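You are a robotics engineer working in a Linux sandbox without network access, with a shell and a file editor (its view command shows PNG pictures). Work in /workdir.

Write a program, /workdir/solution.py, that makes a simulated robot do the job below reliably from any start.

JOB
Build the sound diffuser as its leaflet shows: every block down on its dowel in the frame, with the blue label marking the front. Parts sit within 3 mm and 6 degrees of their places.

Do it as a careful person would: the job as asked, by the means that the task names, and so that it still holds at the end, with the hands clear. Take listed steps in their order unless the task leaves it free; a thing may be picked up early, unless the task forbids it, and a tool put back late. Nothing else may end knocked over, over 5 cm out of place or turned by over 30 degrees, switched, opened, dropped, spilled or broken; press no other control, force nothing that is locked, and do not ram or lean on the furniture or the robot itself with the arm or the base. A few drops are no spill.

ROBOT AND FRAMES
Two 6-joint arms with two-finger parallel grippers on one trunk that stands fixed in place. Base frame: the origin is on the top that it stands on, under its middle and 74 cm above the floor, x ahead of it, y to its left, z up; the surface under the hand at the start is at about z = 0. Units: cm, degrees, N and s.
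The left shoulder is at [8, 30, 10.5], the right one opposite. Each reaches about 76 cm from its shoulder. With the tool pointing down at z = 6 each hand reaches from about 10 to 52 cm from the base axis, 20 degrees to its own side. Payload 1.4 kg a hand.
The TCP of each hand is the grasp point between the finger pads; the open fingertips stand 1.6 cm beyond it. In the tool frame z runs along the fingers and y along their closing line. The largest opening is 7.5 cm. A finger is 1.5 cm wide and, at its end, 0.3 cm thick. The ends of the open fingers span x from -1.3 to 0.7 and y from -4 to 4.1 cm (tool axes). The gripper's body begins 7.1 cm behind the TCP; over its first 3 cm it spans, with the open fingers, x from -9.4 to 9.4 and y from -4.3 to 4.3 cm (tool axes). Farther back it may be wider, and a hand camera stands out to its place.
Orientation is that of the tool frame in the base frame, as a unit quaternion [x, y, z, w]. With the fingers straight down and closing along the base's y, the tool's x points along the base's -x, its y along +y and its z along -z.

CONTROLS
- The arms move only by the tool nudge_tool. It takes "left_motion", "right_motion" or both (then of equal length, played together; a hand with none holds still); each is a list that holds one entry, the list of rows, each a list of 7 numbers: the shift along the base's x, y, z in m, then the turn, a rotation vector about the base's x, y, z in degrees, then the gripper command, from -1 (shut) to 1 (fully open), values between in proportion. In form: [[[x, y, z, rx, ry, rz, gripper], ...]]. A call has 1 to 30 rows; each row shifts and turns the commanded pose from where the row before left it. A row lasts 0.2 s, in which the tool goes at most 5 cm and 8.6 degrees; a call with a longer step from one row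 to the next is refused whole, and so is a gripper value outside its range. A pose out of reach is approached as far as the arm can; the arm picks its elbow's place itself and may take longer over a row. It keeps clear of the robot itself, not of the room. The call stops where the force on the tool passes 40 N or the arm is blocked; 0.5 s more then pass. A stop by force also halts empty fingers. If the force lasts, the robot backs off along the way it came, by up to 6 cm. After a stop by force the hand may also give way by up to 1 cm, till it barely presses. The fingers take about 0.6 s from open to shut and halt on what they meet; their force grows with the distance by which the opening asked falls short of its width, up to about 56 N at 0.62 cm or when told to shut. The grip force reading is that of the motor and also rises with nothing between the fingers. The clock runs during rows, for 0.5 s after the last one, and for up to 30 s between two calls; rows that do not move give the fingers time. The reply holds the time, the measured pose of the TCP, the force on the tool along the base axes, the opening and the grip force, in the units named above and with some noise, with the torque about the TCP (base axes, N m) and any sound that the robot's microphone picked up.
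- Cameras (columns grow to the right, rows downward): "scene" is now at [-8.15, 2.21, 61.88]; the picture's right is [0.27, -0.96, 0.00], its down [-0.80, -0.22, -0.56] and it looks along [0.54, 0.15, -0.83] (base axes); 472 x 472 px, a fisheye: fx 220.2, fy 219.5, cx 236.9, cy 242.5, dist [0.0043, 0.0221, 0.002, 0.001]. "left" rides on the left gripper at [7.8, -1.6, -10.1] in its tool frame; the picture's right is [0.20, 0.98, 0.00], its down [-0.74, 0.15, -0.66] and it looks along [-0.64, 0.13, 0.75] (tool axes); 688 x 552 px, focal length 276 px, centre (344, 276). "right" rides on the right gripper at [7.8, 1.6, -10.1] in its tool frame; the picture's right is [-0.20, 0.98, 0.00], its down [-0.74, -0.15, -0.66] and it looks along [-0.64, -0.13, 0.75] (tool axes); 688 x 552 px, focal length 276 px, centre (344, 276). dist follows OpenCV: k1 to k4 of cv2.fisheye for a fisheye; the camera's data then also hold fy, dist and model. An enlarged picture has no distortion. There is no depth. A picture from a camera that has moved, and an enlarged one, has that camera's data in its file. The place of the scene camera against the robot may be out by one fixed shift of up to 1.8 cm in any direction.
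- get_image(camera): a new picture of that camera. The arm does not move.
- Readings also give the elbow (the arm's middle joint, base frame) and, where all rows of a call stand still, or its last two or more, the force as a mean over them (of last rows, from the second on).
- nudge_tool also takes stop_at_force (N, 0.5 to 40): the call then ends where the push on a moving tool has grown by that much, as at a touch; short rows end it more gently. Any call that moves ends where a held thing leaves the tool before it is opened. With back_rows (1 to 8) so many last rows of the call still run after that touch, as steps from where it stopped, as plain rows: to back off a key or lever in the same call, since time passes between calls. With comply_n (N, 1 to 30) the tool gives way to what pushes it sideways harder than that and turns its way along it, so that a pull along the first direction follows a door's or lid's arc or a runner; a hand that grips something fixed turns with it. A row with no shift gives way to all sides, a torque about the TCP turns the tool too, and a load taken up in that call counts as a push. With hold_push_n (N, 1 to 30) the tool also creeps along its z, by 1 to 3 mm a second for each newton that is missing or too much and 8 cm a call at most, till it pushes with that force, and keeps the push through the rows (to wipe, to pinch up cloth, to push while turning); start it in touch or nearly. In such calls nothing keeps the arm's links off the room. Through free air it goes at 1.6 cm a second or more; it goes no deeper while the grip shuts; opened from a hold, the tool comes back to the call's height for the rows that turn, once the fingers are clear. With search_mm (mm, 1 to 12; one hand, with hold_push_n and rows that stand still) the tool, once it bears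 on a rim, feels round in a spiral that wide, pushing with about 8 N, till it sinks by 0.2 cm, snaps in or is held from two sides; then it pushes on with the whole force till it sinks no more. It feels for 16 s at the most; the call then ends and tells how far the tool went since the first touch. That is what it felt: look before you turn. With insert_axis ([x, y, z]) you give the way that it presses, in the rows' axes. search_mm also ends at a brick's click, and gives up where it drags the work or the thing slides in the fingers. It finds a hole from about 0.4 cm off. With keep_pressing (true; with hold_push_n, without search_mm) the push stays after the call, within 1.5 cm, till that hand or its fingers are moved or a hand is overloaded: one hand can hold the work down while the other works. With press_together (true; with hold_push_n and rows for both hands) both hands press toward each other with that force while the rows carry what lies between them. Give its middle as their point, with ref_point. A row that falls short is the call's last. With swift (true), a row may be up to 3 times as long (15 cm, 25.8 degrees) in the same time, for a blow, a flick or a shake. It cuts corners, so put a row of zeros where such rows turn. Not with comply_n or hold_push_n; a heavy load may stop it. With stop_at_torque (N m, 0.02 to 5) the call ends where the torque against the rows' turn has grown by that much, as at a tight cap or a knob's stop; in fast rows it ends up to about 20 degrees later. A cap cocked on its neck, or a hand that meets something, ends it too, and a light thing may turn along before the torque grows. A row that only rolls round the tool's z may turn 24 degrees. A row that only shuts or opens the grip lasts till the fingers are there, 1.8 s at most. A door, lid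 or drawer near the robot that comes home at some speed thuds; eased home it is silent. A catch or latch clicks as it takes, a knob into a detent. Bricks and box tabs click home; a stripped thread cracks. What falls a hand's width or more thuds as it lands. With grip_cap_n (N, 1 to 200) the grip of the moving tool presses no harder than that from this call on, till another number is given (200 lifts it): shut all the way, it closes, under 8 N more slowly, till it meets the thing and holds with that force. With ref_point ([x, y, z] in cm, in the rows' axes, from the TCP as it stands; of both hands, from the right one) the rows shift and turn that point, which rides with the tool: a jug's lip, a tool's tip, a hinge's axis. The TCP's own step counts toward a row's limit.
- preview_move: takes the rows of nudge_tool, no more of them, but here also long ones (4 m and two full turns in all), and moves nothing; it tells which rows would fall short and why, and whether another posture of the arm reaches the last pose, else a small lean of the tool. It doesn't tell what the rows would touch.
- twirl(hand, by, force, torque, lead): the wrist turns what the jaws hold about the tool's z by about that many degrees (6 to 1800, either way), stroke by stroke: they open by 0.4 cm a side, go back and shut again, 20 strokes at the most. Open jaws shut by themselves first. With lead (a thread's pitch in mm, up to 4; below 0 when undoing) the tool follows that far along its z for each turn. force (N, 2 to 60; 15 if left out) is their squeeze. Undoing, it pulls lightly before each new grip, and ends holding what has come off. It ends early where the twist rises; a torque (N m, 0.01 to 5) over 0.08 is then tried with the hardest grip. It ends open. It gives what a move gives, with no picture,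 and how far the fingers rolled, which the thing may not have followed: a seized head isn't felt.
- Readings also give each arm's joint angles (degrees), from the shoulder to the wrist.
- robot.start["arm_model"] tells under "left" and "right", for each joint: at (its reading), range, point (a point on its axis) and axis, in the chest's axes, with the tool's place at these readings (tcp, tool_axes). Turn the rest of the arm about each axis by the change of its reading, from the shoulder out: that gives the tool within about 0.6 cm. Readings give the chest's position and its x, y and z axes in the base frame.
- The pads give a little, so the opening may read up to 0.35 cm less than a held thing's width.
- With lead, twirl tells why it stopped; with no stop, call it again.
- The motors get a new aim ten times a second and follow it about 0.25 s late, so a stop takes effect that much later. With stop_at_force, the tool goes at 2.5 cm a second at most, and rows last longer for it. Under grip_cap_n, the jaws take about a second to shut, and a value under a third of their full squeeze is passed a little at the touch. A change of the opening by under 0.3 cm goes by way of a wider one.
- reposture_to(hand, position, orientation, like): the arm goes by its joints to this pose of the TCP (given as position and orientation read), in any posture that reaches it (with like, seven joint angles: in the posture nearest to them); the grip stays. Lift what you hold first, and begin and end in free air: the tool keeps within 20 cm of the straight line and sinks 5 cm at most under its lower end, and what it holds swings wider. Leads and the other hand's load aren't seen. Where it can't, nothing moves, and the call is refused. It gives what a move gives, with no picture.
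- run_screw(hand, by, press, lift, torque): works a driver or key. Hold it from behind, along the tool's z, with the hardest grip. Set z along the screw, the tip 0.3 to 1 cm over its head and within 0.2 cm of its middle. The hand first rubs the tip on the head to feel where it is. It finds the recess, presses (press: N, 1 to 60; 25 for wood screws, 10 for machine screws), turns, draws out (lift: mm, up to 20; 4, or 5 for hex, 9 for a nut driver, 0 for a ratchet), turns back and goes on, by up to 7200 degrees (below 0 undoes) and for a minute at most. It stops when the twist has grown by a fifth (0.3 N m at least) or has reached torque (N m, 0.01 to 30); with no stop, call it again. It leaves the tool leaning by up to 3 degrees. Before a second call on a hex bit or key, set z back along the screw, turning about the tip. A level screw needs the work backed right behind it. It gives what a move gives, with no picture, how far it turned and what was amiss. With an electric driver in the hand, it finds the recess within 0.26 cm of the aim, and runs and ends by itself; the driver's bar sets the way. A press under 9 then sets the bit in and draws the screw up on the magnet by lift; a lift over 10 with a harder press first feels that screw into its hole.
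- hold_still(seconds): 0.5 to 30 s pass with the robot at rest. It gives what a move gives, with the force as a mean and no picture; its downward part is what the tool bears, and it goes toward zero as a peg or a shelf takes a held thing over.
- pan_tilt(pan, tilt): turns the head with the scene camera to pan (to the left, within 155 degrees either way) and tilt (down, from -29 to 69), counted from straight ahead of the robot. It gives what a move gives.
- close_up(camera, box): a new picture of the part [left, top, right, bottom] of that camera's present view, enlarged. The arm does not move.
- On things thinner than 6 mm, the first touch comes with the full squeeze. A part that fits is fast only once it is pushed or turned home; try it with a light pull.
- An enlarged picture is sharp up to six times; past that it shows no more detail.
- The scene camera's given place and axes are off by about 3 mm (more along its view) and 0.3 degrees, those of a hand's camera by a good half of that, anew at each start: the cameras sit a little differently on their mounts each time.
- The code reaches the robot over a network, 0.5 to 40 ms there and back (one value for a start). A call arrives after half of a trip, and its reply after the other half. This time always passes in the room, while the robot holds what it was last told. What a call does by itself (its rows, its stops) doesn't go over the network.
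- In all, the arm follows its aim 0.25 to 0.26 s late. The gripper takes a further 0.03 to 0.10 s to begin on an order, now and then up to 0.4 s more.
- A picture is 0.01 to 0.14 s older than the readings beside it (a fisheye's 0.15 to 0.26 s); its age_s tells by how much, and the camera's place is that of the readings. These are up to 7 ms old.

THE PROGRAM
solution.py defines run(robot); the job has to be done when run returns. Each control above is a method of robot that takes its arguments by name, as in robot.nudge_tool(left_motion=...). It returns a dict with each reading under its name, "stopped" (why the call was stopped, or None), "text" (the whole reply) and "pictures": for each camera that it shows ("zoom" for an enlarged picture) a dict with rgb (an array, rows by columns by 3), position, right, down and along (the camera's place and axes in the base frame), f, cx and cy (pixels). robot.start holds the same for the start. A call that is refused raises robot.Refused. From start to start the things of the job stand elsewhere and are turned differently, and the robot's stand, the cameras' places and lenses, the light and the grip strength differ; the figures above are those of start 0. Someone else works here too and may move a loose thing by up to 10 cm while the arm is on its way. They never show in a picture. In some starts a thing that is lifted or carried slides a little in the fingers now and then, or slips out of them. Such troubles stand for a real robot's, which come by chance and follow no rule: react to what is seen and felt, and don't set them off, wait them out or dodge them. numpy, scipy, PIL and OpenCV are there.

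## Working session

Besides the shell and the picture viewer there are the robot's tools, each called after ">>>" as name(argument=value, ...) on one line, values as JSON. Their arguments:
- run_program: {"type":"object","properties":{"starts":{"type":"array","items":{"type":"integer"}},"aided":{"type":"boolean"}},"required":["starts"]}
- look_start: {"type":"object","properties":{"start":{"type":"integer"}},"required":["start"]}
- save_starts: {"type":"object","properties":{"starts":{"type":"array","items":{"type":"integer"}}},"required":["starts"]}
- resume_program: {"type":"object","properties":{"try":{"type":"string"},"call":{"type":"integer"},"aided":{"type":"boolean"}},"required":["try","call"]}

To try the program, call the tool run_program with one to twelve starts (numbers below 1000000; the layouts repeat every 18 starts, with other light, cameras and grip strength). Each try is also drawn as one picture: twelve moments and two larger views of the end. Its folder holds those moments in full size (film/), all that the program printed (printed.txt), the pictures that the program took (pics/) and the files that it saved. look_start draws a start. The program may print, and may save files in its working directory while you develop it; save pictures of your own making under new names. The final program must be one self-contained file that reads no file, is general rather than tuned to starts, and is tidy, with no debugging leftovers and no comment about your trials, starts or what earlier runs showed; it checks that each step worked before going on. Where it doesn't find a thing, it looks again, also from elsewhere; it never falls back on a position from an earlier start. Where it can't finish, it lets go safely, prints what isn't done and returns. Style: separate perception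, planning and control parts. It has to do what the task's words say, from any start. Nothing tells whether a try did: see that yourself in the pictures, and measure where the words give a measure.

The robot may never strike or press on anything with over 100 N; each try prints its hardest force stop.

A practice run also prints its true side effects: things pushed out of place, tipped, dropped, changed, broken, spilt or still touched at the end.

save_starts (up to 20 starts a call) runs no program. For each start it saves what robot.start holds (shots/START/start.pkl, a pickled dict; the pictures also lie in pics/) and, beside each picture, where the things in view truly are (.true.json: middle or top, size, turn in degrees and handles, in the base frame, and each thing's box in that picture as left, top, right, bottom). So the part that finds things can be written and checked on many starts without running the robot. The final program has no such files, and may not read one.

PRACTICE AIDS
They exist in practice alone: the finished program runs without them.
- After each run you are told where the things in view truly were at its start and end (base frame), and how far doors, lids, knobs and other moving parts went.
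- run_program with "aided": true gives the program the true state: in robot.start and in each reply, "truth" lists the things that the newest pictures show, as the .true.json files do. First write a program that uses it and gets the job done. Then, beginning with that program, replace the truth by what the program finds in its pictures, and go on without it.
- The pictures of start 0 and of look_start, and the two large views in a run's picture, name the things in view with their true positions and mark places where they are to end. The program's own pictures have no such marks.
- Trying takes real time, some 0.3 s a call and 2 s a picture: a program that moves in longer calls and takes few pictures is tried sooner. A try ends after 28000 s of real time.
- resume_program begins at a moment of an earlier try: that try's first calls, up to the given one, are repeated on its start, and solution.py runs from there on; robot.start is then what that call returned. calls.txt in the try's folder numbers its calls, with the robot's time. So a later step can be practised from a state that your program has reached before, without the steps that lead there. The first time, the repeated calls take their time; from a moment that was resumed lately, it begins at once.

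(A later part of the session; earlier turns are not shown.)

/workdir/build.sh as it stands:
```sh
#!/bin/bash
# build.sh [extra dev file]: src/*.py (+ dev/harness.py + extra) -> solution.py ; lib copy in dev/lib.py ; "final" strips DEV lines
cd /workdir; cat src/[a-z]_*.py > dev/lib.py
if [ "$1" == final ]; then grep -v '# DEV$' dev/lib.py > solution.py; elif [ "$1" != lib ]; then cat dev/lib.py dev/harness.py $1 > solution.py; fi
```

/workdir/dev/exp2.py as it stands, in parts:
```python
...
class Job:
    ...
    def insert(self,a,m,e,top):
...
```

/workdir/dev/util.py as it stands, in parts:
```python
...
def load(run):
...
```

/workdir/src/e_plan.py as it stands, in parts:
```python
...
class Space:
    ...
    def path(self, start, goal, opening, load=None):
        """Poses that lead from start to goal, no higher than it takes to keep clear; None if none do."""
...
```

```bash
cd /workdir && cat dev/harness.py dev/exp1.py dev/exp2.py dev/show.py dev/t_see.py dev/util.py
```

```text
import pickle, time, traceback
np.set_printoptions(suppress=True,precision=2,linewidth=200)
class Log:
    def __init__(s,robot):
        s.r=robot;s.start=robot.start;s.Refused=robot.Refused;s.log=[('start',{},s.strip(robot.start))]
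    def strip(s,r):
        d=dict(r);d['pictures']={c:{k:v for k,v in p.items() if k!='rgb'} for c,p in r.get('pictures',{}).items()};d['fits']=[];return d
    def __getattr__(s,n):
        def f(**k):
            r=getattr(s.r,n)(**k); s.log.append((n,k,s.strip(r)))
            odd={a:b for a,b in r.items() if not(a.startswith(('left_','right_','chest','head')) or 'allow' in a or a in('t','text','pictures','truth','taken','zoom')) and b is not None}
            if odd and n!='close_up':dev('ODD',odd)
            return r
        return f
    def save(s): pickle.dump(s.log,open('log.pkl','wb'))
LOG=None;DEVF=None
def dev(*a):
    print(len(LOG.log)-1,*a,file=DEVF,flush=True)
_fit_pose=fit_pose
def fit_pose(view,shape,guess,spread,blockers=(),pivot=None,search=True):
    f=_fit_pose(view,shape,guess,spread,blockers,pivot,search)
    if LOG:LOG.log[-1][2]['fits'].append(dict(cam=view.pose,boxes=[(b.pose,b.half) for b in shape.boxes],guess=guess,pose=f.pose,support=f.support,count=f.count,spread=spread,pivot=pivot,gain=view.gain,blockers=[(b.pose,b.half) for b in blockers] if view.size[0]==688 else []))
    return f
def harness(main):
    def run(robot):
        global LOG,DEVF
        LOG=Log(robot);DEVF=open('dev.txt','w');t0=time.time()
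        try:main(LOG)
        except Exception:dev(traceback.format_exc());print('CRASH',traceback.format_exc()[-300:])
        finally:LOG.save();dev('real time',round(time.time()-t0),'cpu',round(time.process_time()))
    return run
AIM=[0.5,0.5,0.3,1,1,3]
class Job:
    def __init__(self,robot):
        self.robot=robot;self.head=Head(robot);self.arms={h:Arm(robot,h) for h in('left','right')};self.world=World()
        self.planner=Planner(self.world,[a.model for a in self.arms.values()])
    def survey(self):
        w=self.world
        for a in self.arms.values():a.follow([a.model.tool(q) for q in np.linspace(a.joints,PARKED,30)],rest=0)
        self.head.face(15);v=self.head.look();w.frame=self.head.level(v,find_frame(v))
        c,w.pattern=find_panel(v);w.leaflet=leaflet_box(v,c);w.room=Room(v,[])
        find_blocks(v,w,lambda c:(w.room.distances(c)[0]>2)&(w.leaflet.distance(c)>1)&(c[:,0]>4)&(np.linalg.norm(c-w.frame[:3,3],axis=1)<55))
        w.room=Room(v,w.assembly()+w.loose_boxes());dev('blocks',len(w.loose),w.frame[:3,3],yaw_of(w.frame))
    def travel(self,a,goal,block=None,load=None,rest=2):
        a.follow(self.planner.space(a.model,block).path(a.tool,goal,max(a.opening,a.grip),load)+[goal],rest=rest)
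    def park(self,a):self.travel(a,a.model.tool(PARKED),rest=0)
    def calibrate(self,a):
        w=self.world;a.grip=6
        for i,T in enumerate(self.planner.viewpoints(a.model)):
            self.travel(a,T);v=a.look()
            f=fit_pose(v,frame_shape(w.seated),w.frame,[1,1,.6,2.5,2.5,2.5] if i==0 else [.5,.5,.4,1.5,1.5,1.5],w.loose_boxes(),pivot=pose(position=v.eye))
            cam=w.frame@inverse(f.pose)@v.pose;dev('cal',a.hand,round(f.support,2),difference(cam,v.pose))
            if f.support>.55:a.model.learn(a.reading,cam)
        dev('errors',a.model.errors);self.park(a)
    def pick(self,a,m):
        w=self.world;a.grip=m.opening;b=m.block
        self.travel(a,raised(b.pose@m.grasp,APPROACH))
        others=w.assembly()+w.loose_boxes(b)
        seen,q=judge_block(a.look(),b.kind,b.pose,AIM,others);dev('aim',round(q,2),difference(seen.pose,b.pose))
        a.follow([raised(seen.pose@m.grasp,2.2),seen.pose@m.grasp],pace=.35);a.settle_at(seen.pose@m.grasp)
        s2,q=judge_block(a.look(seen.pose[:3,3]),b.kind,seen.pose,[.2,.2,.2,1,1,1],others);dev('at',round(q,2),difference(s2.pose,seen.pose),difference(s2.pose@m.grasp,a.tool))
        a.settle_at(s2.pose@m.grasp);a.set_fingers(0);dev('closed',a.opening)
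        a.shift([0,0,APPROACH],pace=.5,rest=0)
    def measure(self,a,m,zoom=True,search=False):
        w=self.world;b=m.block;h=HEIGHTS[b.kind]
        v=a.look(apply(a.tool@self.held,[0,0,-h/4]) if zoom else None)
        blk=a.tool@self.held
        f=fit_pose(v,block_shape(b.kind),blk,[.3,.15,.3,1,4,1],[Box(self.seen@x.pose,x.half) for x in frame_boxes()+list(w.seated.values())],pivot=a.tool@flat_pose(*PAD),search=search)
        blk=f.pose;dh=difference(inverse(a.tool)@blk,self.held);self.held=inverse(a.tool)@blk
        g=fit_pose(v,frame_shape(w.seated),self.seen,[.3,.3,.2,.6,.6,1] if search else [.15,.15,.1,.4,.4,.4],w.loose_boxes(b)+[block_box(b.kind,blk)],pivot=pose(position=m.target[:3,3]))
        dg=difference(g.pose,self.seen);self.seen=g.pose
        goal=self.seen@inverse(w.frame)@m.target@flat_pose(0,0,-h/2);foot=blk@flat_pose(0,0,-h/2)
        e=difference(goal,foot);self.foot=foot[:3,3]
        dev('  e',e,'sup',round(f.support,2),round(g.support,2),g.count,'dh',dh,'dg',dg,'F',a.force,'cmd',difference(a.command,a.reading)[:3])
        return e
    def place(self,a,m):
        w=self.world;b=m.block;self.held=inverse(m.grasp);self.seen=w.frame
        top=surrounding_top(w,m.cell)-FLOOR
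        self.travel(a,raised(m.target@m.grasp,top+HOVER),b,block_box(b.kind,self.held))
        e=self.measure(a,m,False,True)
        self.insert(a,m,e,top)
        a.set_fingers(RELEASE_OPENING);e=self.measure(a,m)
        a.shift([0,0,4],pace=.5,rest=0)
        w.loose.remove(b);w.seated[m.cell]=block_box(b.kind,seat(m.cell,b.kind))
    def insert(self,a,m,e,top):
        for i in range(8):
            k=1 if i==0 else .7
            a.shift(k*(e[:3]+[0,0,top+.25]),k*e[3:],about=self.foot);e=self.measure(a,m)
            if length(e[:2])<.05 and length(e[3:])<1:break
        dev(' down')
        for i in range(12):
            d=min(.6 if i==0 else 1.,-e[2]+.2);z=e[2]
            a.shift([.5*e[0],.5*e[1],-d],.3*e[3:],about=self.foot,pace=.1);e=self.measure(a,m)
            if e[2]>-.1 or difference(a.command,a.reading)[2]<-1:break
def main(robot):
    j=Job(robot);j.survey()
    for a in j.arms.values():j.calibrate(a)
    for kind in KINDS[:2]:
        while j.world.open_cells(kind):
            m=j.planner.next_move(kind);a=j.arms[m.arm.hand];T=m.target@m.grasp
            dev('MOVE',a.hand,kind,m.block.pose[:2,3],m.cell,'tilt',round(np.degrees(np.arcsin(-T[2,0]))),'head',round(wrap(yaw_of(T)+180)))
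            j.pick(a,m)
            if m.cell:j.place(a,m)
            else:
                j.travel(a,raised(T,4),m.block,block_box(kind,inverse(m.grasp)));a.follow([T],pace=.3);a.set_fingers(5.5);a.shift([0,0,4]);m.block.pose=m.target
            j.park(a)
        j.head.look(j.world.assembly()[0].corners()+[0,0,1])
run=harness(main)
AIM=[0.5,0.5,0.3,1,1,3]
class Job:
    def __init__(self,robot):
        self.robot=robot;self.head=Head(robot);self.arms={h:Arm(robot,h) for h in('left','right')};self.world=World()
        self.planner=Planner(self.world,[a.model for a in self.arms.values()])
    def survey(self):
        w=self.world
        for a in self.arms.values():a.follow([a.model.tool(q) for q in np.linspace(a.joints,PARKED,30)],rest=0)
        self.head.face(15);v=self.head.look();w.frame=self.head.level(v,find_frame(v,w))
        w.leaflet=find_leaflet(v);w.pattern=pattern_from(read_leaflet(v,w.leaflet,[]));w.room=Room(v,[])
        find_blocks(v,w,lambda c:(w.room.distances(c)[0]>2)&(w.leaflet.box.distance(c)>1)&(c[:,0]>4)&(np.linalg.norm(c-w.frame[:3,3],axis=1)<55))
        w.room=Room(v,w.assembly()+w.loose_boxes());dev('blocks',len(w.loose),w.frame[:3,3],yaw_of(w.frame))
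    def travel(self,a,goal,block=None,load=None,rest=2):
        a.follow(self.planner.space(a.model,block).path(a.tool,goal,max(a.opening,a.grip),load)+[goal],rest=rest)
    def park(self,a):self.travel(a,a.model.tool(PARKED),rest=0)
    def calibrate(self,a):
        w=self.world;a.grip=6
        for i,T in enumerate(self.planner.viewpoints(a.model)):
            self.travel(a,T);v=a.look()
            f=fit_pose(v,frame_shape(w.seated),w.frame,[1,1,.6,2.5,2.5,2.5] if i==0 else [.5,.5,.4,1.5,1.5,1.5],w.loose_boxes(),pivot=pose(position=v.eye))
            cam=w.frame@inverse(f.pose)@v.pose;dev('cal',a.hand,round(f.support,2),difference(cam,v.pose))
            if f.support>.55:a.model.learn(a.reading,cam)
        dev('errors',a.model.errors);self.park(a)
    def pick(self,a,m):
        w=self.world;a.grip=m.opening;b=m.block
        self.travel(a,raised(b.pose@m.grasp,APPROACH))
        others=w.assembly()+w.loose_boxes(b)
        seen,q=judge_block(a.look(),b.kind,b.pose,AIM,others);dev('aim',round(q,2),difference(seen.pose,b.pose))
        a.follow([raised(seen.pose@m.grasp,2.2),seen.pose@m.grasp],pace=.35);a.settle_at(seen.pose@m.grasp)
        s2,q=judge_block(a.look(seen.pose[:3,3]),b.kind,seen.pose,[.2,.2,.2,1,1,1],others);dev('at',round(q,2),difference(s2.pose,seen.pose),difference(s2.pose@m.grasp,a.tool))
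        a.settle_at(s2.pose@m.grasp);a.set_fingers(0);dev('closed',a.opening)
        a.shift([0,0,APPROACH],pace=.5,rest=0)
    def measure(self,a,m,zoom=True,search=False):
        w=self.world;b=m.block;h=HEIGHTS[b.kind]
        v=a.look(apply(a.tool@self.held,[0,0,-h/4]) if zoom else None)
        blk=a.tool@self.held
        f=fit_pose(v,block_shape(b.kind),blk,[.3,.15,.3,1,4,1],[Box(self.seen@x.pose,x.half) for x in frame_boxes()+list(w.seated.values())],pivot=a.tool@flat_pose(*PAD),search=search)
        blk=f.pose;dh=difference(inverse(a.tool)@blk,self.held);self.held=inverse(a.tool)@blk
        g=fit_pose(v,frame_shape(w.seated),self.seen,[.3,.3,.2,.6,.6,1] if search else [.15,.15,.1,.4,.4,.4],w.loose_boxes(b)+[block_box(b.kind,blk)],pivot=pose(position=m.target[:3,3]))
        dg=difference(g.pose,self.seen);self.seen=g.pose
        goal=self.seen@inverse(w.frame)@m.target@flat_pose(0,0,-h/2);foot=blk@flat_pose(0,0,-h/2)
        e=difference(goal,foot);self.foot=foot[:3,3]
        dev('  e',e,'sup',round(f.support,2),round(g.support,2),g.count,'dh',dh,'dg',dg,'F',a.force,'cmd',difference(a.command,a.reading)[:3])
        return e
    def place(self,a,m):
        w=self.world;b=m.block;self.held=inverse(m.grasp);self.seen=w.frame
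        top=surrounding_top(w,m.cell)-FLOOR
        self.travel(a,raised(m.target@m.grasp,top+HOVER),b,block_box(b.kind,self.held))
        e=self.measure(a,m,False,True)
        self.insert(a,m,e,top)
        a.set_fingers(RELEASE_OPENING);e=self.measure(a,m)
        a.shift([0,0,4],pace=.5,rest=0)
        w.loose.remove(b);w.seated[m.cell]=block_box(b.kind,seat(m.cell,b.kind))
    def insert(self,a,m,e,top):
        for i in range(8):
            k=1 if i==0 else .7
            a.shift(k*(e[:3]+[0,0,top+.25]),k*e[3:],about=self.foot);e=self.measure(a,m)
            if length(e[:2])<.05 and length(e[3:])<1:break
        dev(' down')
        for i in range(12):
            d=min(.6 if i==0 else 1.,-e[2]+.2);z=e[2]
            a.shift([.5*e[0],.5*e[1],-d],.3*e[3:],about=self.foot,pace=.1);e=self.measure(a,m)
            if e[2]>-.1 or difference(a.command,a.reading)[2]<-1:break
def main(robot):
    j=Job(robot);j.survey();a=j.arms['left'];M=a.model
    j.travel(a,tool_pose([30,30,13],0,10))
    rng=np.random.default_rng(1);out=[]
    while len(out)<160:
        r=rng.uniform(7,14);h=rng.uniform(-50,50)
        T=tool_pose([6+r*np.cos(np.radians(h)),30+r*np.sin(np.radians(h)),rng.uniform(2.5,12)],h+rng.uniform(-130,130),rng.uniform(-30,20))
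        if M.margin(T)<2:continue
        q=M.joints(T);hs=M.spheres(T,6);sh,el,*_=M.skeleton(q)
        g=[np.min(b.distance(hs[:,:3])-hs[:,3]) for b in (box_along(sh,el,3.2),M.pedestal())]
        if not -3<min(g)<2.5:continue
        P=[a.command]+[M.tool(x) for x in np.linspace(a.joints,q,8)[1:]]
        rows=[np.r_[difference(b,c)/[100,100,100,1,1,1],.6].tolist() for c,b in zip(P,P[1:])]
        out.append((T,q,g,robot.preview_move(left_motion=[rows])['text']))
    pickle.dump(out,open('prev.pkl','wb'))
    j.calibrate(a)
    m=cheapest([x for b in j.world.loose if b.kind==BLACK for x in j.planner.direct_moves(b,{M:j.planner.fittings(M,BLACK),j.arms['right'].model:{}})])
    j.pick(a,m);a.shift([0,0,-2]);c=a.command
    r=robot.nudge_tool(left_motion=[[[0,0,-.002,0,0,0,-1]]*20],stop_at_force=8);a.note(r);dev(r['text'],difference(a.reading,c))
    r=robot.nudge_tool(left_motion=[[[0,0,.005,0,0,0,-1]]*6+[[0,0,-.002,0,0,0,-1]]*5+[[0,0,0,0,0,0,-1]]*2]);a.note(r);dev(difference(a.reading,c))
    a.command=a.reading;back=a.tool
    j.travel(a,tool_pose([35,22,24],-30,60),m.block)
    for q in ([-15,0,95,-10,30,0],[-15,0,95,-60,40,0],[-15,0,95,-80,90,0]):
        a.follow([M.tool(x) for x in np.linspace(a.joints,q,30)]);robot.get_image(camera='scene');j.head.look(Box(a.tool,np.ones(3)*6).corners(),tile=2)
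run=harness(main)
# show.py run cols scale [-n] call... : pictures of these calls with the fits drawn
import sys;sys.path.insert(0,'dev')
from util import *
from lib import *
run,cols,sc=sys.argv[1],int(sys.argv[2]),float(sys.argv[3]);log=load(run);ims=[];plain='-n' in sys.argv
for i in map(int,[a for a in sys.argv[4:] if a!='-n']):
    while not log[i][2]['pictures']:i-=1
    r=log[i][2];p=pic(list(r['pictures'].values())[0]);im=cv2.resize(p['rgb'][:,:,::-1],None,fx=sc,fy=sc,interpolation=cv2.INTER_CUBIC if sc>1 else cv2.INTER_AREA)
    im=(255*(im/255)**.8).astype(np.uint8)
    for f in ([] if plain else r['fits']):
        v=View(p,f['cam'],np.ones(3));B=[Box(f['pose']@a,b) for a,b in f['boxes']]
        X=Shape.of(sum([rounded_edges(b) for b in B],[]),B).points;ok=v.sees(X,B,-.01)&v.sees(X,[Box(*b) for b in f['blockers']])
        for u in v.project(X[ok]):cv2.circle(im,tuple(((u+.5)*sc-.5).round().astype(int)),1,(0,255,0) if len(B)>1 else (255,0,255),-1)
    cv2.putText(im,str(i),(3,14),0,.5,(0,255,255));ims.append(im)
H=max(i.shape[0] for i in ims);W=max(i.shape[1] for i in ims);o=np.zeros(((len(ims)+cols-1)//cols*H,cols*W,3),np.uint8)
for k,i in enumerate(ims):o[k//cols*H:k//cols*H+i.shape[0],k%cols*W:k%cols*W+i.shape[1]]=i
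cv2.imwrite('v/a.png',o)
import sys,time;sys.path.insert(0,'dev')
from util import load,pic
from lib import *
np.set_printoptions(suppress=True,precision=2,linewidth=200)
def world_of(run,verbose=False):
    log=load(run);S=log[0][2];t0=time.time()
    p=stitch([pic(r['pictures']['zoom']) for n,k,r in log[:20] if n=='close_up'][:6]);v=View(p,camera_pose(p),colour_gain(p['rgb']))
    arms=[ArmModel(S,h) for h in('left','right')];AB=sum([a.boxes(PARKED) for a in arms],[])
    w=World();F=find_frame(v,w);w.frame=flat_pose(*F[:2,3],0,yaw_of(F));v.pose=w.frame@inverse(F)@v.pose
    for b in AB:v.paint(v.usable,b.corners(),0)
    w.leaflet=find_leaflet(v);w.room=Room(v,[])
    find_blocks(v,w,lambda c:(w.room.distances(c)[0]>2)&(w.leaflet.box.distance(c)>1)&(c[:,0]>4)&(np.linalg.norm(c-w.frame[:3,3],axis=1)<55))
    R=read_leaflet(v,w.leaflet,w.loose_boxes());w.pattern=pattern_from(R)
    w.room=Room(v,w.assembly()+w.loose_boxes()+[w.leaflet.box])
    if not verbose:return w,S
    print(run,'/'.join(''.join('corb?'[R.get((i,j),4)] for i in range(5)) for j in(3,2,1,0)),R.get('label below'),apply(w.leaflet.box.pose,[0,-14,5]),round(w.leaflet.scale,3),w.leaflet.box.half[0].round(1),round(lean_of(w.leaflet.panel)),len(w.loose),np.sort([b.q for b in w.loose])[:3],[r for r in w.rej if min(length(b.pose[:2,3]-r[1]) for b in w.loose)>2][:3],round(time.time()-t0))
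    im=v.rgb[:,:,::-1].copy();im[v.usable==0]//=2;im[v.usable==0]+=np.uint8([80,0,0])
    for b in w.assembly()+w.loose_boxes()+[w.leaflet.box]:
        for e in v.project(b.corners()[BOX_EDGES]):cv2.line(im,tuple(e[0].round().astype(int)),tuple(e[1].round().astype(int)),(0,255,0))
    for m,col in((w.room.to_clutter==0,(255,0,255)),(w.room.to_edge==.5,(0,0,255))):
        for u in v.project(np.c_[GRID[m],np.zeros(m.sum())]):cv2.circle(im,tuple(u.astype(int)),1,col)
    return cv2.resize(im,(720,520),interpolation=cv2.INTER_AREA)
if __name__=='__main__':
    ims=[world_of(r,True) for r in sys.argv[1:]];ims+=[0*ims[0]]*(len(ims)%2)
    cv2.imwrite('v/a.png',np.vstack([np.hstack(ims[i:i+2]) for i in range(0,len(ims),2)]))
import numpy as np, pickle, glob, cv2, json, os
from scipy.spatial.transform import Rotation as Rot
np.set_printoptions(suppress=True,linewidth=200,precision=3)
def load(run):
    log=pickle.load(open(run+'/log.pkl','rb'))
    files=sorted(glob.glob(run+'/pics/*.png'),key=lambda f:int(os.path.basename(f).split('_')[0]))
    first=[f for f in files if os.path.basename(f).startswith('000_')]
    rest=[f for f in files if f not in first]
    for c,p in log[0][2]['pictures'].items():
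        p['file']=run+f'/pics/000_{c}.png'
    k=0
    for n,a,r in log[1:]:
        for c,p in r['pictures'].items():
            if k<len(rest): p['file']=rest[k]
            k+=1
    return log
def pic(p):
    p=dict(p);p['rgb']=cv2.imread(p['file'])[:,:,::-1].copy();return p
```

```bash
cd /workdir && ls runs runs/008_start18 && sed -n 1,75p runs/008_start18/dev.txt | cut -c1-230
```

```text
runs:
002_start2
003_start2
004_start2
005_start2
006_start0
006_start13
006_start6
007_start19
007_start21
007_start22
007_start23
007_start24
007_start25
007_start26
007_start28
007_start29
007_start30
007_start33
007_start35
008_start18
009_start35
010_start35
011_start20
012_start20

runs/008_start18:
calls.txt
dev.txt
film
film.png
log.pkl
pics
printed.txt
solution.py
10 blocks 20 [39.08 19.69  0.  ] -93.58117642585748
12 cal left 0.93 [ 0.95 -0.52 -0.17  0.88 -2.06  1.3 ]
14 cal left 0.89 [-0.13  0.4  -0.09 -0.08 -0.08 -0.42]
16 cal left 0.85 [-0.23 -0.59  0.03  0.55 -0.03  0.17]
18 cal left 0.93 [ 0.14 -0.09 -0.12 -0.27 -0.17 -0.11]
18 errors [ 0.06  0.34 -0.5  -1.6   1.79  0.58  0.11 -0.09  0.06 -0.13 -0.33 -0.03 -0.28  0.02  0.05]
22 cal right 0.87 [-0.05  0.48 -0.04  1.2   0.72 -1.85]
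24 cal right 0.88 [-0.15  0.04  0.04 -0.5  -0.23  0.04]
26 cal right 0.82 [ 0.22  0.06 -0.15  0.41 -0.26 -0.05]
26 errors [ 0.11  0.1   0.06 -0.76  0.48  2.28 -0.02  0.    0.02  0.17 -0.06 -0.03 -0.07  0.03  0.05]
28 MOVE left 0 [22.39 53.85] (3, 1) tilt 10 head -94
31 aim 0.88 [-0.19  0.2   0.12  1.08  0.7   0.77]
34 at 0.85 [ 0.12 -0.07  0.03  0.12  0.5  -0.16] [ 0.02 -0.05  0.06  0.31  0.57  0.09]
35 closed 3.66
39   e [ 0.27 -0.38 -2.96 -0.79 -0.14 -0.88] sup 0.85 0.88 511 dh [ 0.02  0.04 -0.09  0.07 -0.02  0.05] dg [ 0.23  0.01  0.01 -0.38  0.1  -0.23] F [0.2  0.38 0.74] cmd [ 0.08 -0.35 -0.12]
41   e [-0.08  0.02 -1.56 -0.65  0.03 -0.07] sup 0.92 0.85 318 dh [ 0.   -0.    0.02  0.02  0.31  0.03] dg [ 0.   -0.07 -0.04 -0.01 -0.1  -0.07] F [-0.03  0.47  1.09] cmd [ 0.01 -0.25 -0.12]
43   e [ 0.07  0.12 -1.27 -0.31 -0.32  0.24] sup 0.85 0.83 313 dh [-0.01  0.01  0.01 -0.01  0.03 -0.37] dg [ 0.08  0.1   0.06 -0.09 -0.12  0.2 ] F [ 2.09 -1.22  0.11] cmd [ 0.02 -0.22  0.09]
45   e [-0.01  0.19 -1.37 -0.08 -0.23  0.41] sup 0.93 0.84 315 dh [-0.   -0.    0.    0.08 -0.03  0.08] dg [ 0.03  0.1   0.04  0.02 -0.03  0.14] F [ 0.09 -0.54 -1.45] cmd [-0.06 -0.17  0.15]
47   e [-0.07  0.07 -1.58  0.37  0.14  0.08] sup 0.92 0.85 321 dh [ 0.    0.   -0.   -0.12 -0.07  0.04] dg [-0.02  0.01 -0.02 -0.    0.06  0.04] F [ 3.07 -2.03  0.28] cmd [-0.11 -0.17  0.09]
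49   e [-0.03  0.05 -1.58  0.39  0.09  0.1 ] sup 0.95 0.86 322 dh [-0.   -0.   -0.    0.03 -0.03  0.01] dg [-0.01 -0.    0.    0.   -0.    0.  ] F [ 2.9  -1.53 -0.25] cmd [-0.11 -0.15  0.07]
51   e [-0.03  0.06 -1.58  0.41  0.05  0.08] sup 0.93 0.84 321 dh [-0.    0.    0.01  0.05 -0.03 -0.02] dg [-0.03 -0.08 -0.01  0.07  0.   -0.16] F [-0.14  0.02 -1.06] cmd [-0.09 -0.05  0.06]
53   e [-0.04  0.06 -1.58  0.25  0.06  0.1 ] sup 0.95 0.85 322 dh [-0.    0.    0.    0.01  0.17  0.01] dg [-0.   -0.01  0.    0.    0.    0.  ] F [ 0.04  0.13 -1.13] cmd [-0.11 -0.02  0.03]
55   e [-0.    0.05 -1.59  0.48 -0.01  0.19] sup 0.93 0.86 323 dh [ 0.   -0.    0.   -0.03 -0.27  0.08] dg [ 0.   -0.02 -0.02  0.07 -0.05 -0.09] F [-0.96  0.67 -1.69] cmd [-0.1   0.03  0.02]
55  down
57   e [ 0.17 -0.04 -1.22 -0.08 -0.19  0.18] sup 0.95 0.83 312 dh [ 0.    0.   -0.01 -0.11  0.43  0.01] dg [ 0.01  0.02 -0.03  0.03  0.    0.02] F [-0.11  0.35  1.1 ] cmd [ 0.05 -0.04 -0.17]
59   e [ 0.03  0.15 -0.25  0.68 -0.09  0.47] sup 0.9 0.84 309 dh [ 0.01 -0.01 -0.03  0.13 -0.5   0.14] dg [-0.    0.06  0.02  0.02  0.08  0.14] F [-0.35  0.29  1.17] cmd [-0.02  0.07 -0.2 ]
61   e [0.02 0.15 0.13 0.46 0.27 0.46] sup 0.86 0.81 302 dh [-0.   -0.    0.   -0.1   0.29  0.08] dg [ 0.01  0.03 -0.01  0.04 -0.03  0.05] F [ 1.53 -0.92  3.65] cmd [-0.02  0.1  -0.25]
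63   e [ 0.02  0.15  0.17 -0.22 -0.03  0.46] sup 0.83 0.78 297 dh [-0.01  0.01  0.05  0.37  0.63 -0.12] dg [-0.02 -0.07  0.02 -0.19  0.08 -0.03] F [0.16 0.2  0.29] cmd [ 0.    0.16 -0.29]
65 MOVE left 0 [31.87 35.98] (1, 3) tilt 10 head -4
67 aim 0.85 [ 0.1   0.21 -0.08  0.02  0.13 -0.54]
70 at 0.63 [ 0.    0.05  0.08  0.08 -0.    0.25] [ 0.12 -0.05  0.13 -0.05 -0.15  0.13]
72 closed 3.66
75   e [-0.22  0.03 -3.08 -0.35  0.13  0.07] sup 0.95 0.88 543 dh [-0.16  0.06 -0.04 -0.87 -0.36 -0.37] dg [-0.16 -0.04 -0.04  0.1  -0.12 -0.11] F [-0.15  0.64  1.25] cmd [ 0.09  0.13 -0.2 ]
77   e [ 0.07  0.03 -1.59 -0.23 -0.39 -0.78] sup 0.93 0.89 262 dh [ 0.01 -0.   -0.01  0.21  0.36 -0.34] dg [ 0.08  0.11 -0.01 -0.19  0.05  0.02] F [ 0.1  -0.34  1.36] cmd [ 0.06  0.06 -0.21]
79   e [ 0.05  0.04 -1.46 -0.26 -0.34 -0.77] sup 0.93 0.89 257 dh [ 0.   -0.   -0.   -0.05  0.01  0.04] dg [ 0.03  0.02  0.01 -0.01 -0.08 -0.04] F [ 1.33 -0.2   0.73] cmd [ 0.06  0.08 -0.13]
81   e [ 0.05 -0.01 -1.35 -0.36 -0.22 -0.75] sup 0.96 0.88 255 dh [-0.    0.    0.   -0.08 -0.09 -0.12] dg [ 0.    0.03  0.03 -0.12 -0.03  0.05] F [ 3.12 -0.81  0.58] cmd [0.08 0.05 0.01]
81  down
83   e [-0.06 -0.07 -0.9  -0.5  -0.09 -0.14] sup 0.91 0.88 241 dh [ 0.    0.   -0.01 -0.07  0.24  0.05] dg [-0.03 -0.02 -0.   -0.03  0.01 -0.01] F [ 1.83 -0.76  0.63] cmd [ 0.03  0.01 -0.12]
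85   e [-0.19 -0.06 -0.15 -0.26  0.34 -0.01] sup 0.89 0.88 222 dh [ 0.   -0.01 -0.01  0.2  -0.08  0.11] dg [-0.   -0.02 -0.06 -0.01  0.05 -0.06] F [ 0.12 -0.18  1.53] cmd [-0.12  0.01 -0.29]
87   e [-0.15 -0.05  0.16  0.15  0.22  0.09] sup 0.95 0.86 211 dh [ 0.03 -0.01 -0.03  0.37  0.3  -0.01] dg [-0.02  0.03 -0.02  0.06  0.03  0.08] F [ 3.72 -0.63  7.72] cmd [-0.18 -0.05 -0.29]
89   e [-0.15 -0.02  0.52 -0.09  0.35  0.73] sup 0.42 0.86 183 dh [-0.15  0.    0.19 -0.28 -0.43  0.52] dg [ 0.   -0.01  0.05 -0.07  0.02  0.07] F [ 0.91 -0.64  2.29] cmd [-0.01 -0.03 -0.13]
91 MOVE left 0 [ 26.68 -13.41] (2, 2) tilt 20 head -4
94 aim 0.86 [-0.04 -0.42 -0.01 -0.36 -0.05 -0.02]
97 at 0.43 [-0.01 -0.03  0.18 -0.28  0.85  0.28] [ 0.09 -0.04  0.28 -0.36  0.55  0.67]
101 closed 3.66
104   e [-0.22 -0.27 -4.59 -0.   -1.23 -0.71] sup 0.89 0.86 748 dh [-0.24  0.08 -0.17  0.47  0.83 -0.18] dg [-0.04 -0.11  0.03 -0.1  -0.01 -0.06] F [ 0.71 -0.55  0.89] cmd [-0.05 -0.08 -0.08]
106   e [ 0.02 -0.09 -2.87  0.19  0.42  0.3 ] sup 0.85 0.83 405 dh [-0.01  0.01  0.01  0.19 -0.85  0.35] dg [-0.03 -0.09  0.05 -0.06 -0.04 -0.27] F [ 3.22 -0.89  0.36] cmd [ 0.03 -0.08  0.05]
108   e [ 0.08  0.04 -2.88  0.33  0.08  0.58] sup 0.82 0.82 415 dh [ 0.    0.   -0.01  0.16  0.33 -0.02] dg [ 0.04 -0.01 -0.02 -0.01 -0.01  0.11] F [ 0.72  0.14 -1.01] cmd [ 0.07 -0.02  0.2 ]
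110   e [-0.15  0.23 -3.12  0.33  0.59  0.71] sup 0.79 0.83 420 dh [-0.01 -0.    0.   -0.11 -0.04  0.12] dg [-0.02  0.05 -0.    0.11  0.02  0.05] F [-1.12  0.88 -1.29] cmd [-0.06  0.13  0.09]
112   e [-0.15  0.25 -3.19  0.51  0.2   0.41] sup 0.81 0.82 425 dh [-0.    0.    0.01  0.14  0.11 -0.06] dg [ 0.03  0.1  -0.05  0.03  0.03  0.14] F [-3.09  1.24 -1.39] cmd [-0.18  0.19  0.01]
114   e [-0.02  0.2  -3.02  0.42  0.82  0.42] sup 0.84 0.84 417 dh [-0.    0.    0.02 -0.05 -0.88  0.02] dg [-0.02  0.02  0.02  0.02 -0.03  0.06] F [ 1.64 -0.69  0.3 ] cmd [-0.11  0.27  0.04]
116   e [-0.02  0.14 -3.08  0.08 -0.03  0.38] sup 0.75 0.82 418 dh [-0.   -0.01 -0.01  0.07  0.41  0.19] dg [0.03 0.07 0.   0.01 0.02 0.1 ] F [-2.65  0.88 -1.27] cmd [-0.16  0.28  0.  ]
118   e [ 0.    0.06 -3.11  0.16 -0.82  0.35] sup 0.78 0.82 411 dh [ 0.01 -0.01 -0.03  0.17  0.75  0.08] dg [-0.01  0.02 -0.01 -0.01 -0.   -0.  ] F [-0.62 -0.47 -0.2 ] cmd [-0.19  0.26 -0.02]
120   e [ 0.35 -0.19 -2.86 -0.3  -1.45 -0.36] sup 0.79 0.81 407 dh [ 0.03  0.02 -0.04 -0.12  0.27 -0.27] dg [ 0.02 -0.06  0.05 -0.   -0.06 -0.02] F [ 3.42 -1.25  0.16] cmd [0.05 0.14 0.16]
120  down
122   e [ 0.15 -0.19 -2.53 -0.26 -0.61 -0.29] sup 0.82 0.82 396 dh [-0.02 -0.01  0.03  0.08 -0.37  0.17] dg [-0.02 -0.08 -0.05  0.03  0.03 -0.16] F [ 0.84 -0.08  1.02] cmd [ 0.09  0.12 -0.07]
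124   e [ 0.16 -0.14 -1.61 -0.29 -0.64 -0.88] sup 0.88 0.77 369 dh [ 0.05 -0.05 -0.08 -0.12  0.53 -0.43] dg [-0.05 -0.05 -0.02 -0.03  0.06 -0.14] F [0.59 0.07 1.3 ] cmd [ 0.14  0.09 -0.07]
126   e [-0.11 -0.02 -0.69 -0.18 -0.33 -0.86] sup 0.91 0.69 366 dh [-0.    0.01  0.02 -0.02  0.07 -0.06] dg [ 0.07  0.11 -0.07  0.05 -0.19  0.18] F [ 0.41 -0.52  2.44] cmd [-0.1   0.04 -0.09]
128   e [-0.13 -0.    0.01 -0.29  0.03 -0.43] sup 0.76 0.71 335 dh [-0.02  0.    0.01 -0.09 -0.24  0.32] dg [ 0.01 -0.04 -0.01  0.04  0.02  0.09] F [ 0.33 -0.15  4.59] cmd [-0.15  0.09 -0.27]
130   e [-0.06  0.04  0.02  0.37 -1.25 -0.57] sup 0.79 0.7 329 dh [ 0.05 -0.01  0.01  0.61  1.31 -0.43] dg [ 0.02 -0.02  0.05 -0.03 -0.03  0.02] F [-0.62  0.29 -0.22] cmd [-0.17  0.12 -0.33]
132 MOVE right 0 [ 46.59 -16.14] (4, 2) tilt 30 head 86
134 aim 0.9 [-0.23  0.36 -0.45  0.78  0.17  0.75]
138 at 0.87 [ 0.06  0.01  0.11 -0.55 -0.16 -0.09] [ 0.1   0.1   0.17 -0.14 -0.22 -0.26]
142 closed 3.66
145   e [ 0.09  0.43 -4.81  1.52 -0.72 -0.22] sup 0.79 0.92 557 dh [ 0.09 -0.13 -0.29 -0.21  1.65  0.45] dg [ 0.01  0.03 -0.1  -0.04  0.03 -0.08] F [-0.42 -0.51  1.12] cmd [ 0.19  0.14 -0.21]
147   e [-0.08  0.26 -2.22 -0.93 -2.65  0.71] sup 0.21 0.89 364 dh [ 0.08 -0.07 -0.08 -1.65 -1.64  1.67] dg [-0.02  0.07  0.23  0.07 -0.19  0.14] F [4.72 4.6  0.78] cmd [0.11 0.22 0.43]
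149   e [-0.03  0.03 -2.86  1.33  0.34  0.34] sup 0.25 0.89 371 dh [-0.01  0.02  0.01  1.11  2.01 -1.06] dg [-0.03  0.04 -0.03 -0.03 -0.01  0.07] F [ 4.1   4.03 -0.22] cmd [0.12 0.12 0.39]
151   e [ 0.04  0.16 -2.98  1.32  1.01  0.11] sup 0.26 0.88 373 dh [-0.   -0.02 -0.01  0.19  0.32 -0.41] dg [ 0.12 -0.08  0.01  0.06  0.05 -0.16] F [4.26 4.67 0.21] cmd [0.12 0.32 0.41]
153   e [ 0.02 -0.24 -3.56 -0.37  1.84 -0.23] sup 0.46 0.9 328 dh [ 0.03  0.11 -0.04  0.49 -0.44 -0.38] dg [ 0.11 -0.14 -0.11 -0.15  0.28 -0.12] F [-3.13 -2.93 -1.36] cmd [-0.04  0.15 -0.01]
155   e [-0.22 -0.21 -3.36 -0.73  1.28 -0.18] sup 0.43 0.89 304 dh [-0.01  0.02 -0.    0.04 -0.18 -0.16] dg [-0.05  0.   -0.02 -0.04  0.05 -0.  ] F [-3.48 -3.04 -0.86] cmd [-0.2   0.04 -0.14]
157   e [-0.02 -0.17 -2.91  0.03 -0.01 -0.22] sup 0.3 0.89 322 dh [-0.05  0.    0.08  0.04  0.31  0.03] dg [ 0.05 -0.02  0.04  0.05 -0.22 -0.03] F [-1.77 -0.89 -0.35] cmd [-0.21  0.04  0.  ]
159   e [ 0.12 -0.04 -2.75 -0.82 -0.48 -0.04] sup 0.23 0.9 336 dh [ 0.04  0.07 -0.01 -0.19 -1.01  0.28] dg [-0.01  0.02  0.02  0.01 -0.04  0.02] F [1.78 3.06 0.4 ] cmd [-0.17  0.01  0.23]
161   e [ 0.01 -0.15 -3.39 -1.79 -0.12 -0.01] sup 0.42 0.89 331 dh [-0.02 -0.01  0.04 -0.05 -0.75  0.1 ] dg [-0.11  0.08 -0.11 -0.12  0.23  0.11] F [-3.63 -3.37 -1.52] cmd [-0.09 -0.13 -0.13]
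161  down
163   e [ 0.27 -0.07 -2.69 -1.11 -1.01 -0.06] sup 0.25 0.91 363 dh [-0.14 -0.02  0.16 -0.05 -0.06 -0.08] dg [-0.01 -0.    0.02 -0.02 -0.25  0.06] F [-3.72 -3.92 -1.2 ] cmd [ 0.17  0.07 -0.13]
```

View /workdir/start0/pics/000_scene.png

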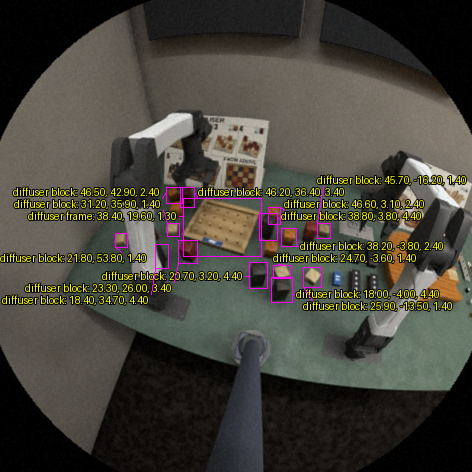

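```bash
cd /workdir && sed -i 's|cd /workdir; cat src/\[a-z\]_\*.py > dev/lib.py|cd /workdir; cat src/[a-z]_*.py > dev/lib.py; echo "def dev(*a): pass  # DEV" >> dev/lib.py|' build.sh && tail -c1 src/e_plan.py | xxd && ./build.sh lib && grep -n MOVE runs/008_start18/dev.txt | tail -3 && tail -22 runs/008_start18/dev.txt | cut -c1-200
```

```text
bash: xxd: command not found
```

```bash
cd /workdir && cat build.sh | tail -2; for f in src/*; do tail -c1 $f | od -c | head -1; done; ./build.sh lib && grep -n MOVE runs/008_start18/dev.txt | tail -3 && tail -8 runs/008_start18/dev.txt | cut -c1-200; python3 -c "
import sys;sys.path.insert(0,'dev');import lib"
```

```text
cd /workdir; cat src/[a-z]_*.py > dev/lib.py; echo "def dev(*a): pass  # DEV" >> dev/lib.py
if [ "$1" == final ]; then grep -v '# DEV$' dev/lib.py > solution.py; elif [ "$1" != lib ]; then cat dev/lib.py dev/harness.py $1 > solution.py; fi
0000000  \n
0000000  \n
0000000  \n
0000000  \n
0000000  \n
0000000  \n
123:260 MOVE left 1 [47.17 43.  ] (0, 2) tilt 10 head -4
142:300 MOVE left 1 [39.05 -3.77] (3, 3) tilt 20 head -4
156:333 MOVE left 1 [47.32  3.15] (1, 1) tilt 20 head -4
359   e [-0.11  0.06 -4.63  0.06  0.33  0.05] sup 0.84 0.61 592 dh [-0.    0.    0.   -0.08 -0.07 -0.06] dg [-0.01  0.04 -0.05  0.02  0.09  0.08] F [ 0.57 -0.42  1.28] cmd [-0.07  0.1   0.01]
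361   e [ 0.12  0.02 -3.6   0.24 -0.22 -0.19] sup 0.79 0.63 553 dh [ 0.    0.01 -0.03  0.01  0.42 -0.38] dg [ 0.05  0.03  0.01  0.08 -0.05  0.13] F [ 1.77 -0.24  1.18] cmd [0.04 0.06 0.06]
363   e [ 0.    0.02 -2.68 -0.    0.71 -0.11] sup 0.74 0.67 500 dh [ 0.01 -0.    0.   -0.29 -0.65  0.16] dg [-0.01  0.03 -0.03 -0.    0.07  0.11] F [-0.08  0.07  1.28] cmd [ 0.03  0.06 -0.01]
365   e [-0.01  0.02 -1.66  0.07  0.82 -0.23] sup 0.82 0.65 469 dh [-0.    0.    0.    0.03 -0.09 -0.12] dg [-0.02 -0.02  0.01 -0.01  0.02 -0.05] F [-0.05  0.29  0.72] cmd [0.06 0.09 0.  ]
367   e [-0.07  0.01 -0.71 -0.31  0.36 -0.05] sup 0.82 0.6 477 dh [-0.01  0.01  0.02  0.06  0.35  0.28] dg [-0.05  0.04  0.03 -0.18  0.42 -0.04] F [-0.39 -0.12  1.28] cmd [ 0.01  0.06 -0.1 ]
369   e [-0.11  0.    0.   -0.17  0.8   0.2 ] sup 0.76 0.61 421 dh [-0.03  0.    0.04  0.21 -0.33  0.13] dg [-0.01 -0.05 -0.07 -0.06  0.07 -0.02] F [-0.06 -0.08 10.75] cmd [ 0.02  0.11 -0.25]
371   e [-0.02  0.02  0.01 -0.01 -0.67  0.08] sup 0.76 0.61 414 dh [ 0.04 -0.02  0.02 -0.05  1.47 -0.2 ] dg [ 0.01 -0.08  0.08  0.16 -0.13 -0.03] F [-0.41  0.14  0.29] cmd [ 0.03  0.18 -0.36]
374 real time 552 cpu 26
```

```bash
cd /workdir && python3 dev/show.py runs/008_start18 3 0.7 336 339 345 359 369 374
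```

```text
(no output)
```

View /workdir/v/a.png

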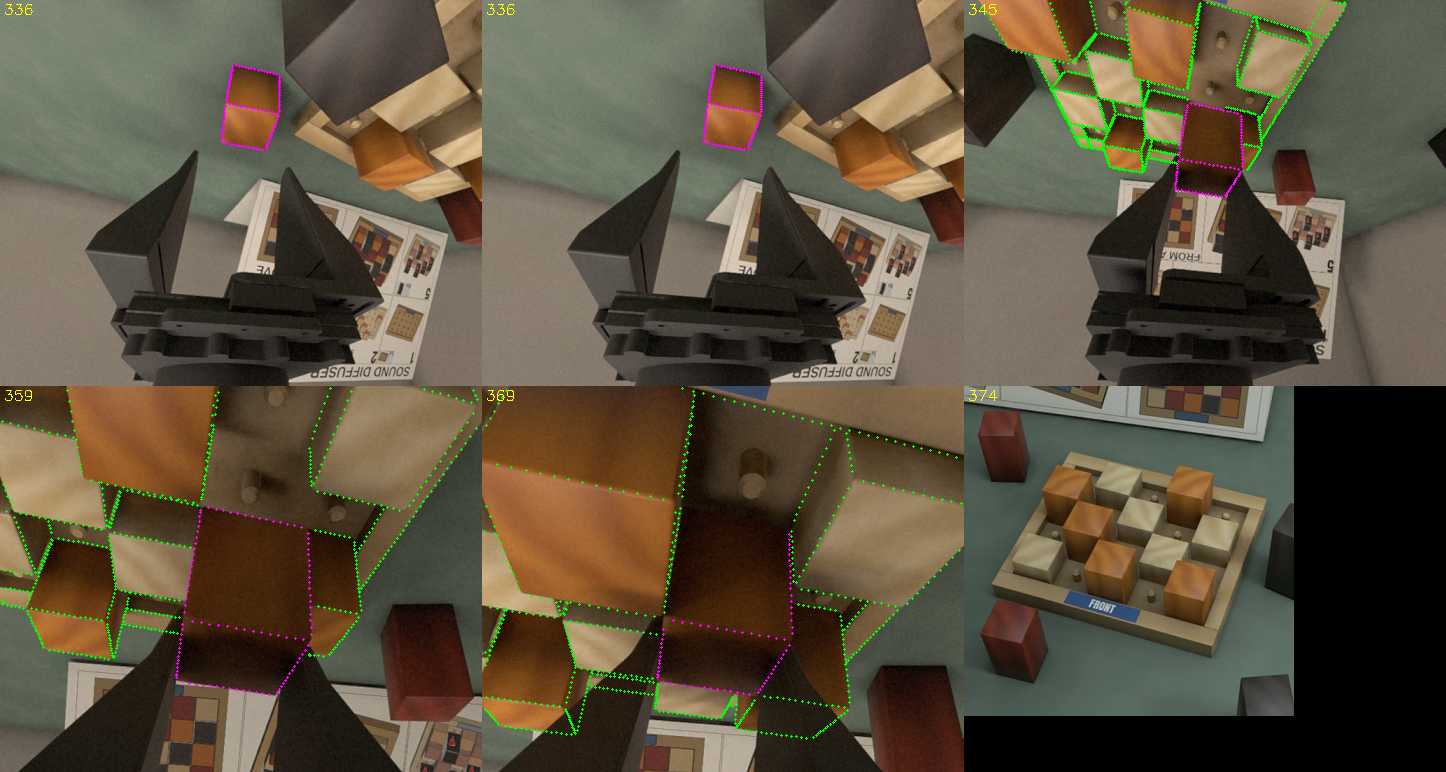

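```bash
cd /workdir && python3 - <<'E'
import pickle,json,glob,numpy as np
np.set_printoptions(suppress=True,precision=0,linewidth=200)
for s in range(18):
    S=pickle.load(open(f'shots/{s}/start.pkl','rb'))
    T=[]
    for f in glob.glob(f'shots/{s}/pics/*.true.json'):
        j=json.load(open(f));T+=j if isinstance(j,list) else j.get('things',[])
    if s==0:print(T[0], [k for k in S if 'head' in k])
    P=lambda t:t.get('middle') or t.get('top')
    F=[P(t) for t in T if 'frame' in t['name']][0];B=np.array([P(t) for t in T if 'block' in t['name']])
    print(s,S['head pan, tilt'],np.array(F[:2]),round(np.degrees(np.arctan2(F[1],F[0]+8))),B.min(0)[:2],B.max(0)[:2])
E
cat dev/t_plan.py dev/plot.py
```

```text
{'name': 'diffuser frame', 'centre': [38.4, 19.6, 1.3], 'size': [22.1, 19.1, 2.5], 'yaw': -94.0, 'tilt': 0, 'foot_top_z': [0.0, 2.5], 'box': [183, 198, 261, 256]} ['head pan, tilt']
import sys,time;sys.path.insert(0,'dev')
from util import load,pic
from lib import *
np.set_printoptions(suppress=True,precision=1,linewidth=200)
def world_of(run):
    log=load(run);S=log[0][2]
    p=stitch([pic(r['pictures']['zoom']) for n,k,r in log if n=='close_up'][:6]);v=View(p,camera_pose(p),colour_gain(p['rgb']))
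    w=World();F=find_frame(v);w.frame=flat_pose(*F[:2,3],0,yaw_of(F));v.pose=w.frame@inverse(F)@v.pose
    c,w.pattern=find_panel(v);w.leaflet=leaflet_box(v,c);w.room=Room(v,[])
    find_blocks(v,w,lambda c:(w.room.distances(c)[0]>2)&(w.leaflet.distance(c)>1)&(c[:,0]>4)&(np.linalg.norm(c-w.frame[:3,3],axis=1)<55))
    w.room=Room(v,w.assembly()+w.loose_boxes());return w,S
def simulate(w,S,verbose=False):
    arms=[ArmModel(S,h) for h in('left','right')];P=Planner(w,arms);t0=time.time();o=[]
    for kind in KINDS:
        while w.open_cells(kind):
            m=P.next_move(kind)
            if m is None: o.append(f'STUCK{[b.pose[:2,3] for b in w.loose if b.kind==kind]}');break
            a=m.arm;T0=raised(m.block.pose@m.grasp,APPROACH);T1=m.target@m.grasp;rise=surrounding_top(w,m.cell)+HOVER-FLOOR if m.cell else APPROACH
            p1=P.space(a).path(a.tool(PARKED),T0,m.opening);p2=P.space(a,m.block).path(T0,raised(T1,rise),3.8,block_box(m.block.kind,inverse(m.grasp)))
            if m.cell:w.loose.remove(m.block);w.seated[m.cell]=block_box(kind,seat(m.cell,kind))
            else:m.block.pose=m.target
            p3=P.space(a).path(raised(T1,3),a.tool(PARKED),4.7)
            o.append(f"{a.hand[0]}{'corb'[m.block.kind]}{''.join(map(str,m.cell)) if m.cell else '>>'}/{np.degrees(np.arcsin(-T1[2,0])):.0f}/{m.cost:.0f}"+''.join(f'!{i}' for i,p in enumerate((p1,p2,p3)) if p is None))
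            if len(o)>50:break
    print(' '.join(o),f'{time.time()-t0:.0f}s')
if __name__=='__main__':
    for run in sys.argv[1:]:simulate(*world_of(run))
import numpy as np,cv2
def panels(items,cols,file='v/a.png',W=420,H=280):
    o=np.full(((len(items)+cols-1)//cols*H,cols*W,3),255,np.uint8)
    for k,(title,series) in enumerate(items):
        im=o[k//cols*H:(k//cols+1)*H,k%cols*W:(k%cols+1)*W]
        X=np.concatenate([np.asarray(s[0],float) for s in series]);Y=np.concatenate([np.asarray(s[1],float) for s in series])
        x0,x1,y0,y1=X.min(),X.max()+1e-9,Y.min(),Y.max()+1e-9
        f=lambda x,y:(int(40+(x-x0)/(x1-x0)*(W-50)),int(H-20-(y-y0)/(y1-y0)*(H-40)))
        cv2.rectangle(im,f(x0,y0),f(x1,y1),(150,150,150))
        if y0<0<y1:cv2.line(im,f(x0,0),f(x1,0),(200,200,200))
        if x0<0<x1:cv2.line(im,f(0,y0),f(0,y1),(200,200,200))
        for s,c in zip(series,[(200,0,0),(0,0,220),(0,150,0),(0,150,200),(150,0,150)]):
            for x,y in zip(*s[:2]):cv2.circle(im,f(x,y),2,c,-1)
        for t,p in((title,(45,14)),(f'{y1:.2f}',(0,25)),(f'{y0:.2f}',(0,H-20)),(f'{x0:.2f}',(35,H-5)),(f'{x1:.2f}',(W-50,H-5))):cv2.putText(im,t,p,0,.38,(0,0,0))
    cv2.imwrite(file,o)Traceback (most recent call last):
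  File "<stdin>", line 11, in <module>
TypeError: 'NoneType' object is not subscriptable
```

```bash
cd /workdir && python3 - <<'E'
import pickle,json,glob,numpy as np
np.set_printoptions(suppress=True,precision=0,linewidth=200)
for s in range(18):
    S=pickle.load(open(f'shots/{s}/start.pkl','rb'))
    T=[]
    for f in glob.glob(f'shots/{s}/pics/*.true.json'):
        j=json.load(open(f));T+=j if isinstance(j,list) else j.get('things',[])
    P=lambda t:t.get('centre')
    F=[t for t in T if 'frame' in t['name']][0];B=np.array([P(t) for t in T if 'block' in t['name']]);y=F['yaw'];F=P(F)
    print(s,S['head pan, tilt'],np.array(F[:2]),y,round(np.degrees(np.arctan2(F[1],F[0]+8))),B.min(0)[:2],B.max(0)[:2])
E
```

```text
0 [15.7, 55.7] [38. 20.] -94.0 23 [ 18. -16.] [47. 54.]
1 [30.8, 54.4] [33. 11.] -94.0 15 [ 10. -23.] [51. 42.]
2 [2.0, 46.9] [36. 10.] -96.0 13 [ 14. -20.] [50. 45.]
3 [-5.7, 57.7] [40. 10.] 166.0 12 [ 16. -25.] [53. 34.]
4 [14.1, 38.9] [36.  9.] -83.0 11 [ 16. -24.] [53. 36.]
5 [17.8, 56.3] [42.  9.] -96.0 10 [ 13. -16.] [50. 45.]
6 [23.9, 61.0] [39. 38.] -82.0 39 [13.  3.] [50. 68.]
7 [26.5, 68.1] [38.  4.] -89.0 5 [ 17. -30.] [48. 34.]
8 [40.8, 68.8] [37. 19.] -103.0 23 [ 13. -11.] [53. 51.]
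9 [-1.7, 59.5] [42. 14.] -94.0 16 [ 19. -19.] [52. 40.]
10 [27.9, 48.9] [36. 10.] 106.0 13 [ 11. -26.] [47. 38.]
11 [-5.4, 68.8] [34.  8.] -9.0 11 [ 15. -21.] [51. 38.]
12 [-5.0, 68.8] [43.  9.] -89.0 10 [ 14. -26.] [52. 38.]
13 [30.8, 68.8] [38. 19.] -14.0 22 [ 14. -12.] [53. 55.]
14 [17.8, 68.8] [35.  4.] -98.0 5 [ 14. -25.] [53. 34.]
15 [9.7, 65.2] [38.  1.] -92.0 1 [ 13. -25.] [48. 38.]
16 [14.3, 54.5] [35.  9.] -86.0 12 [ 17. -27.] [47. 37.]
17 [3.5, 56.3] [33.  2.] -170.0 2 [ 14. -27.] [50. 33.]
```

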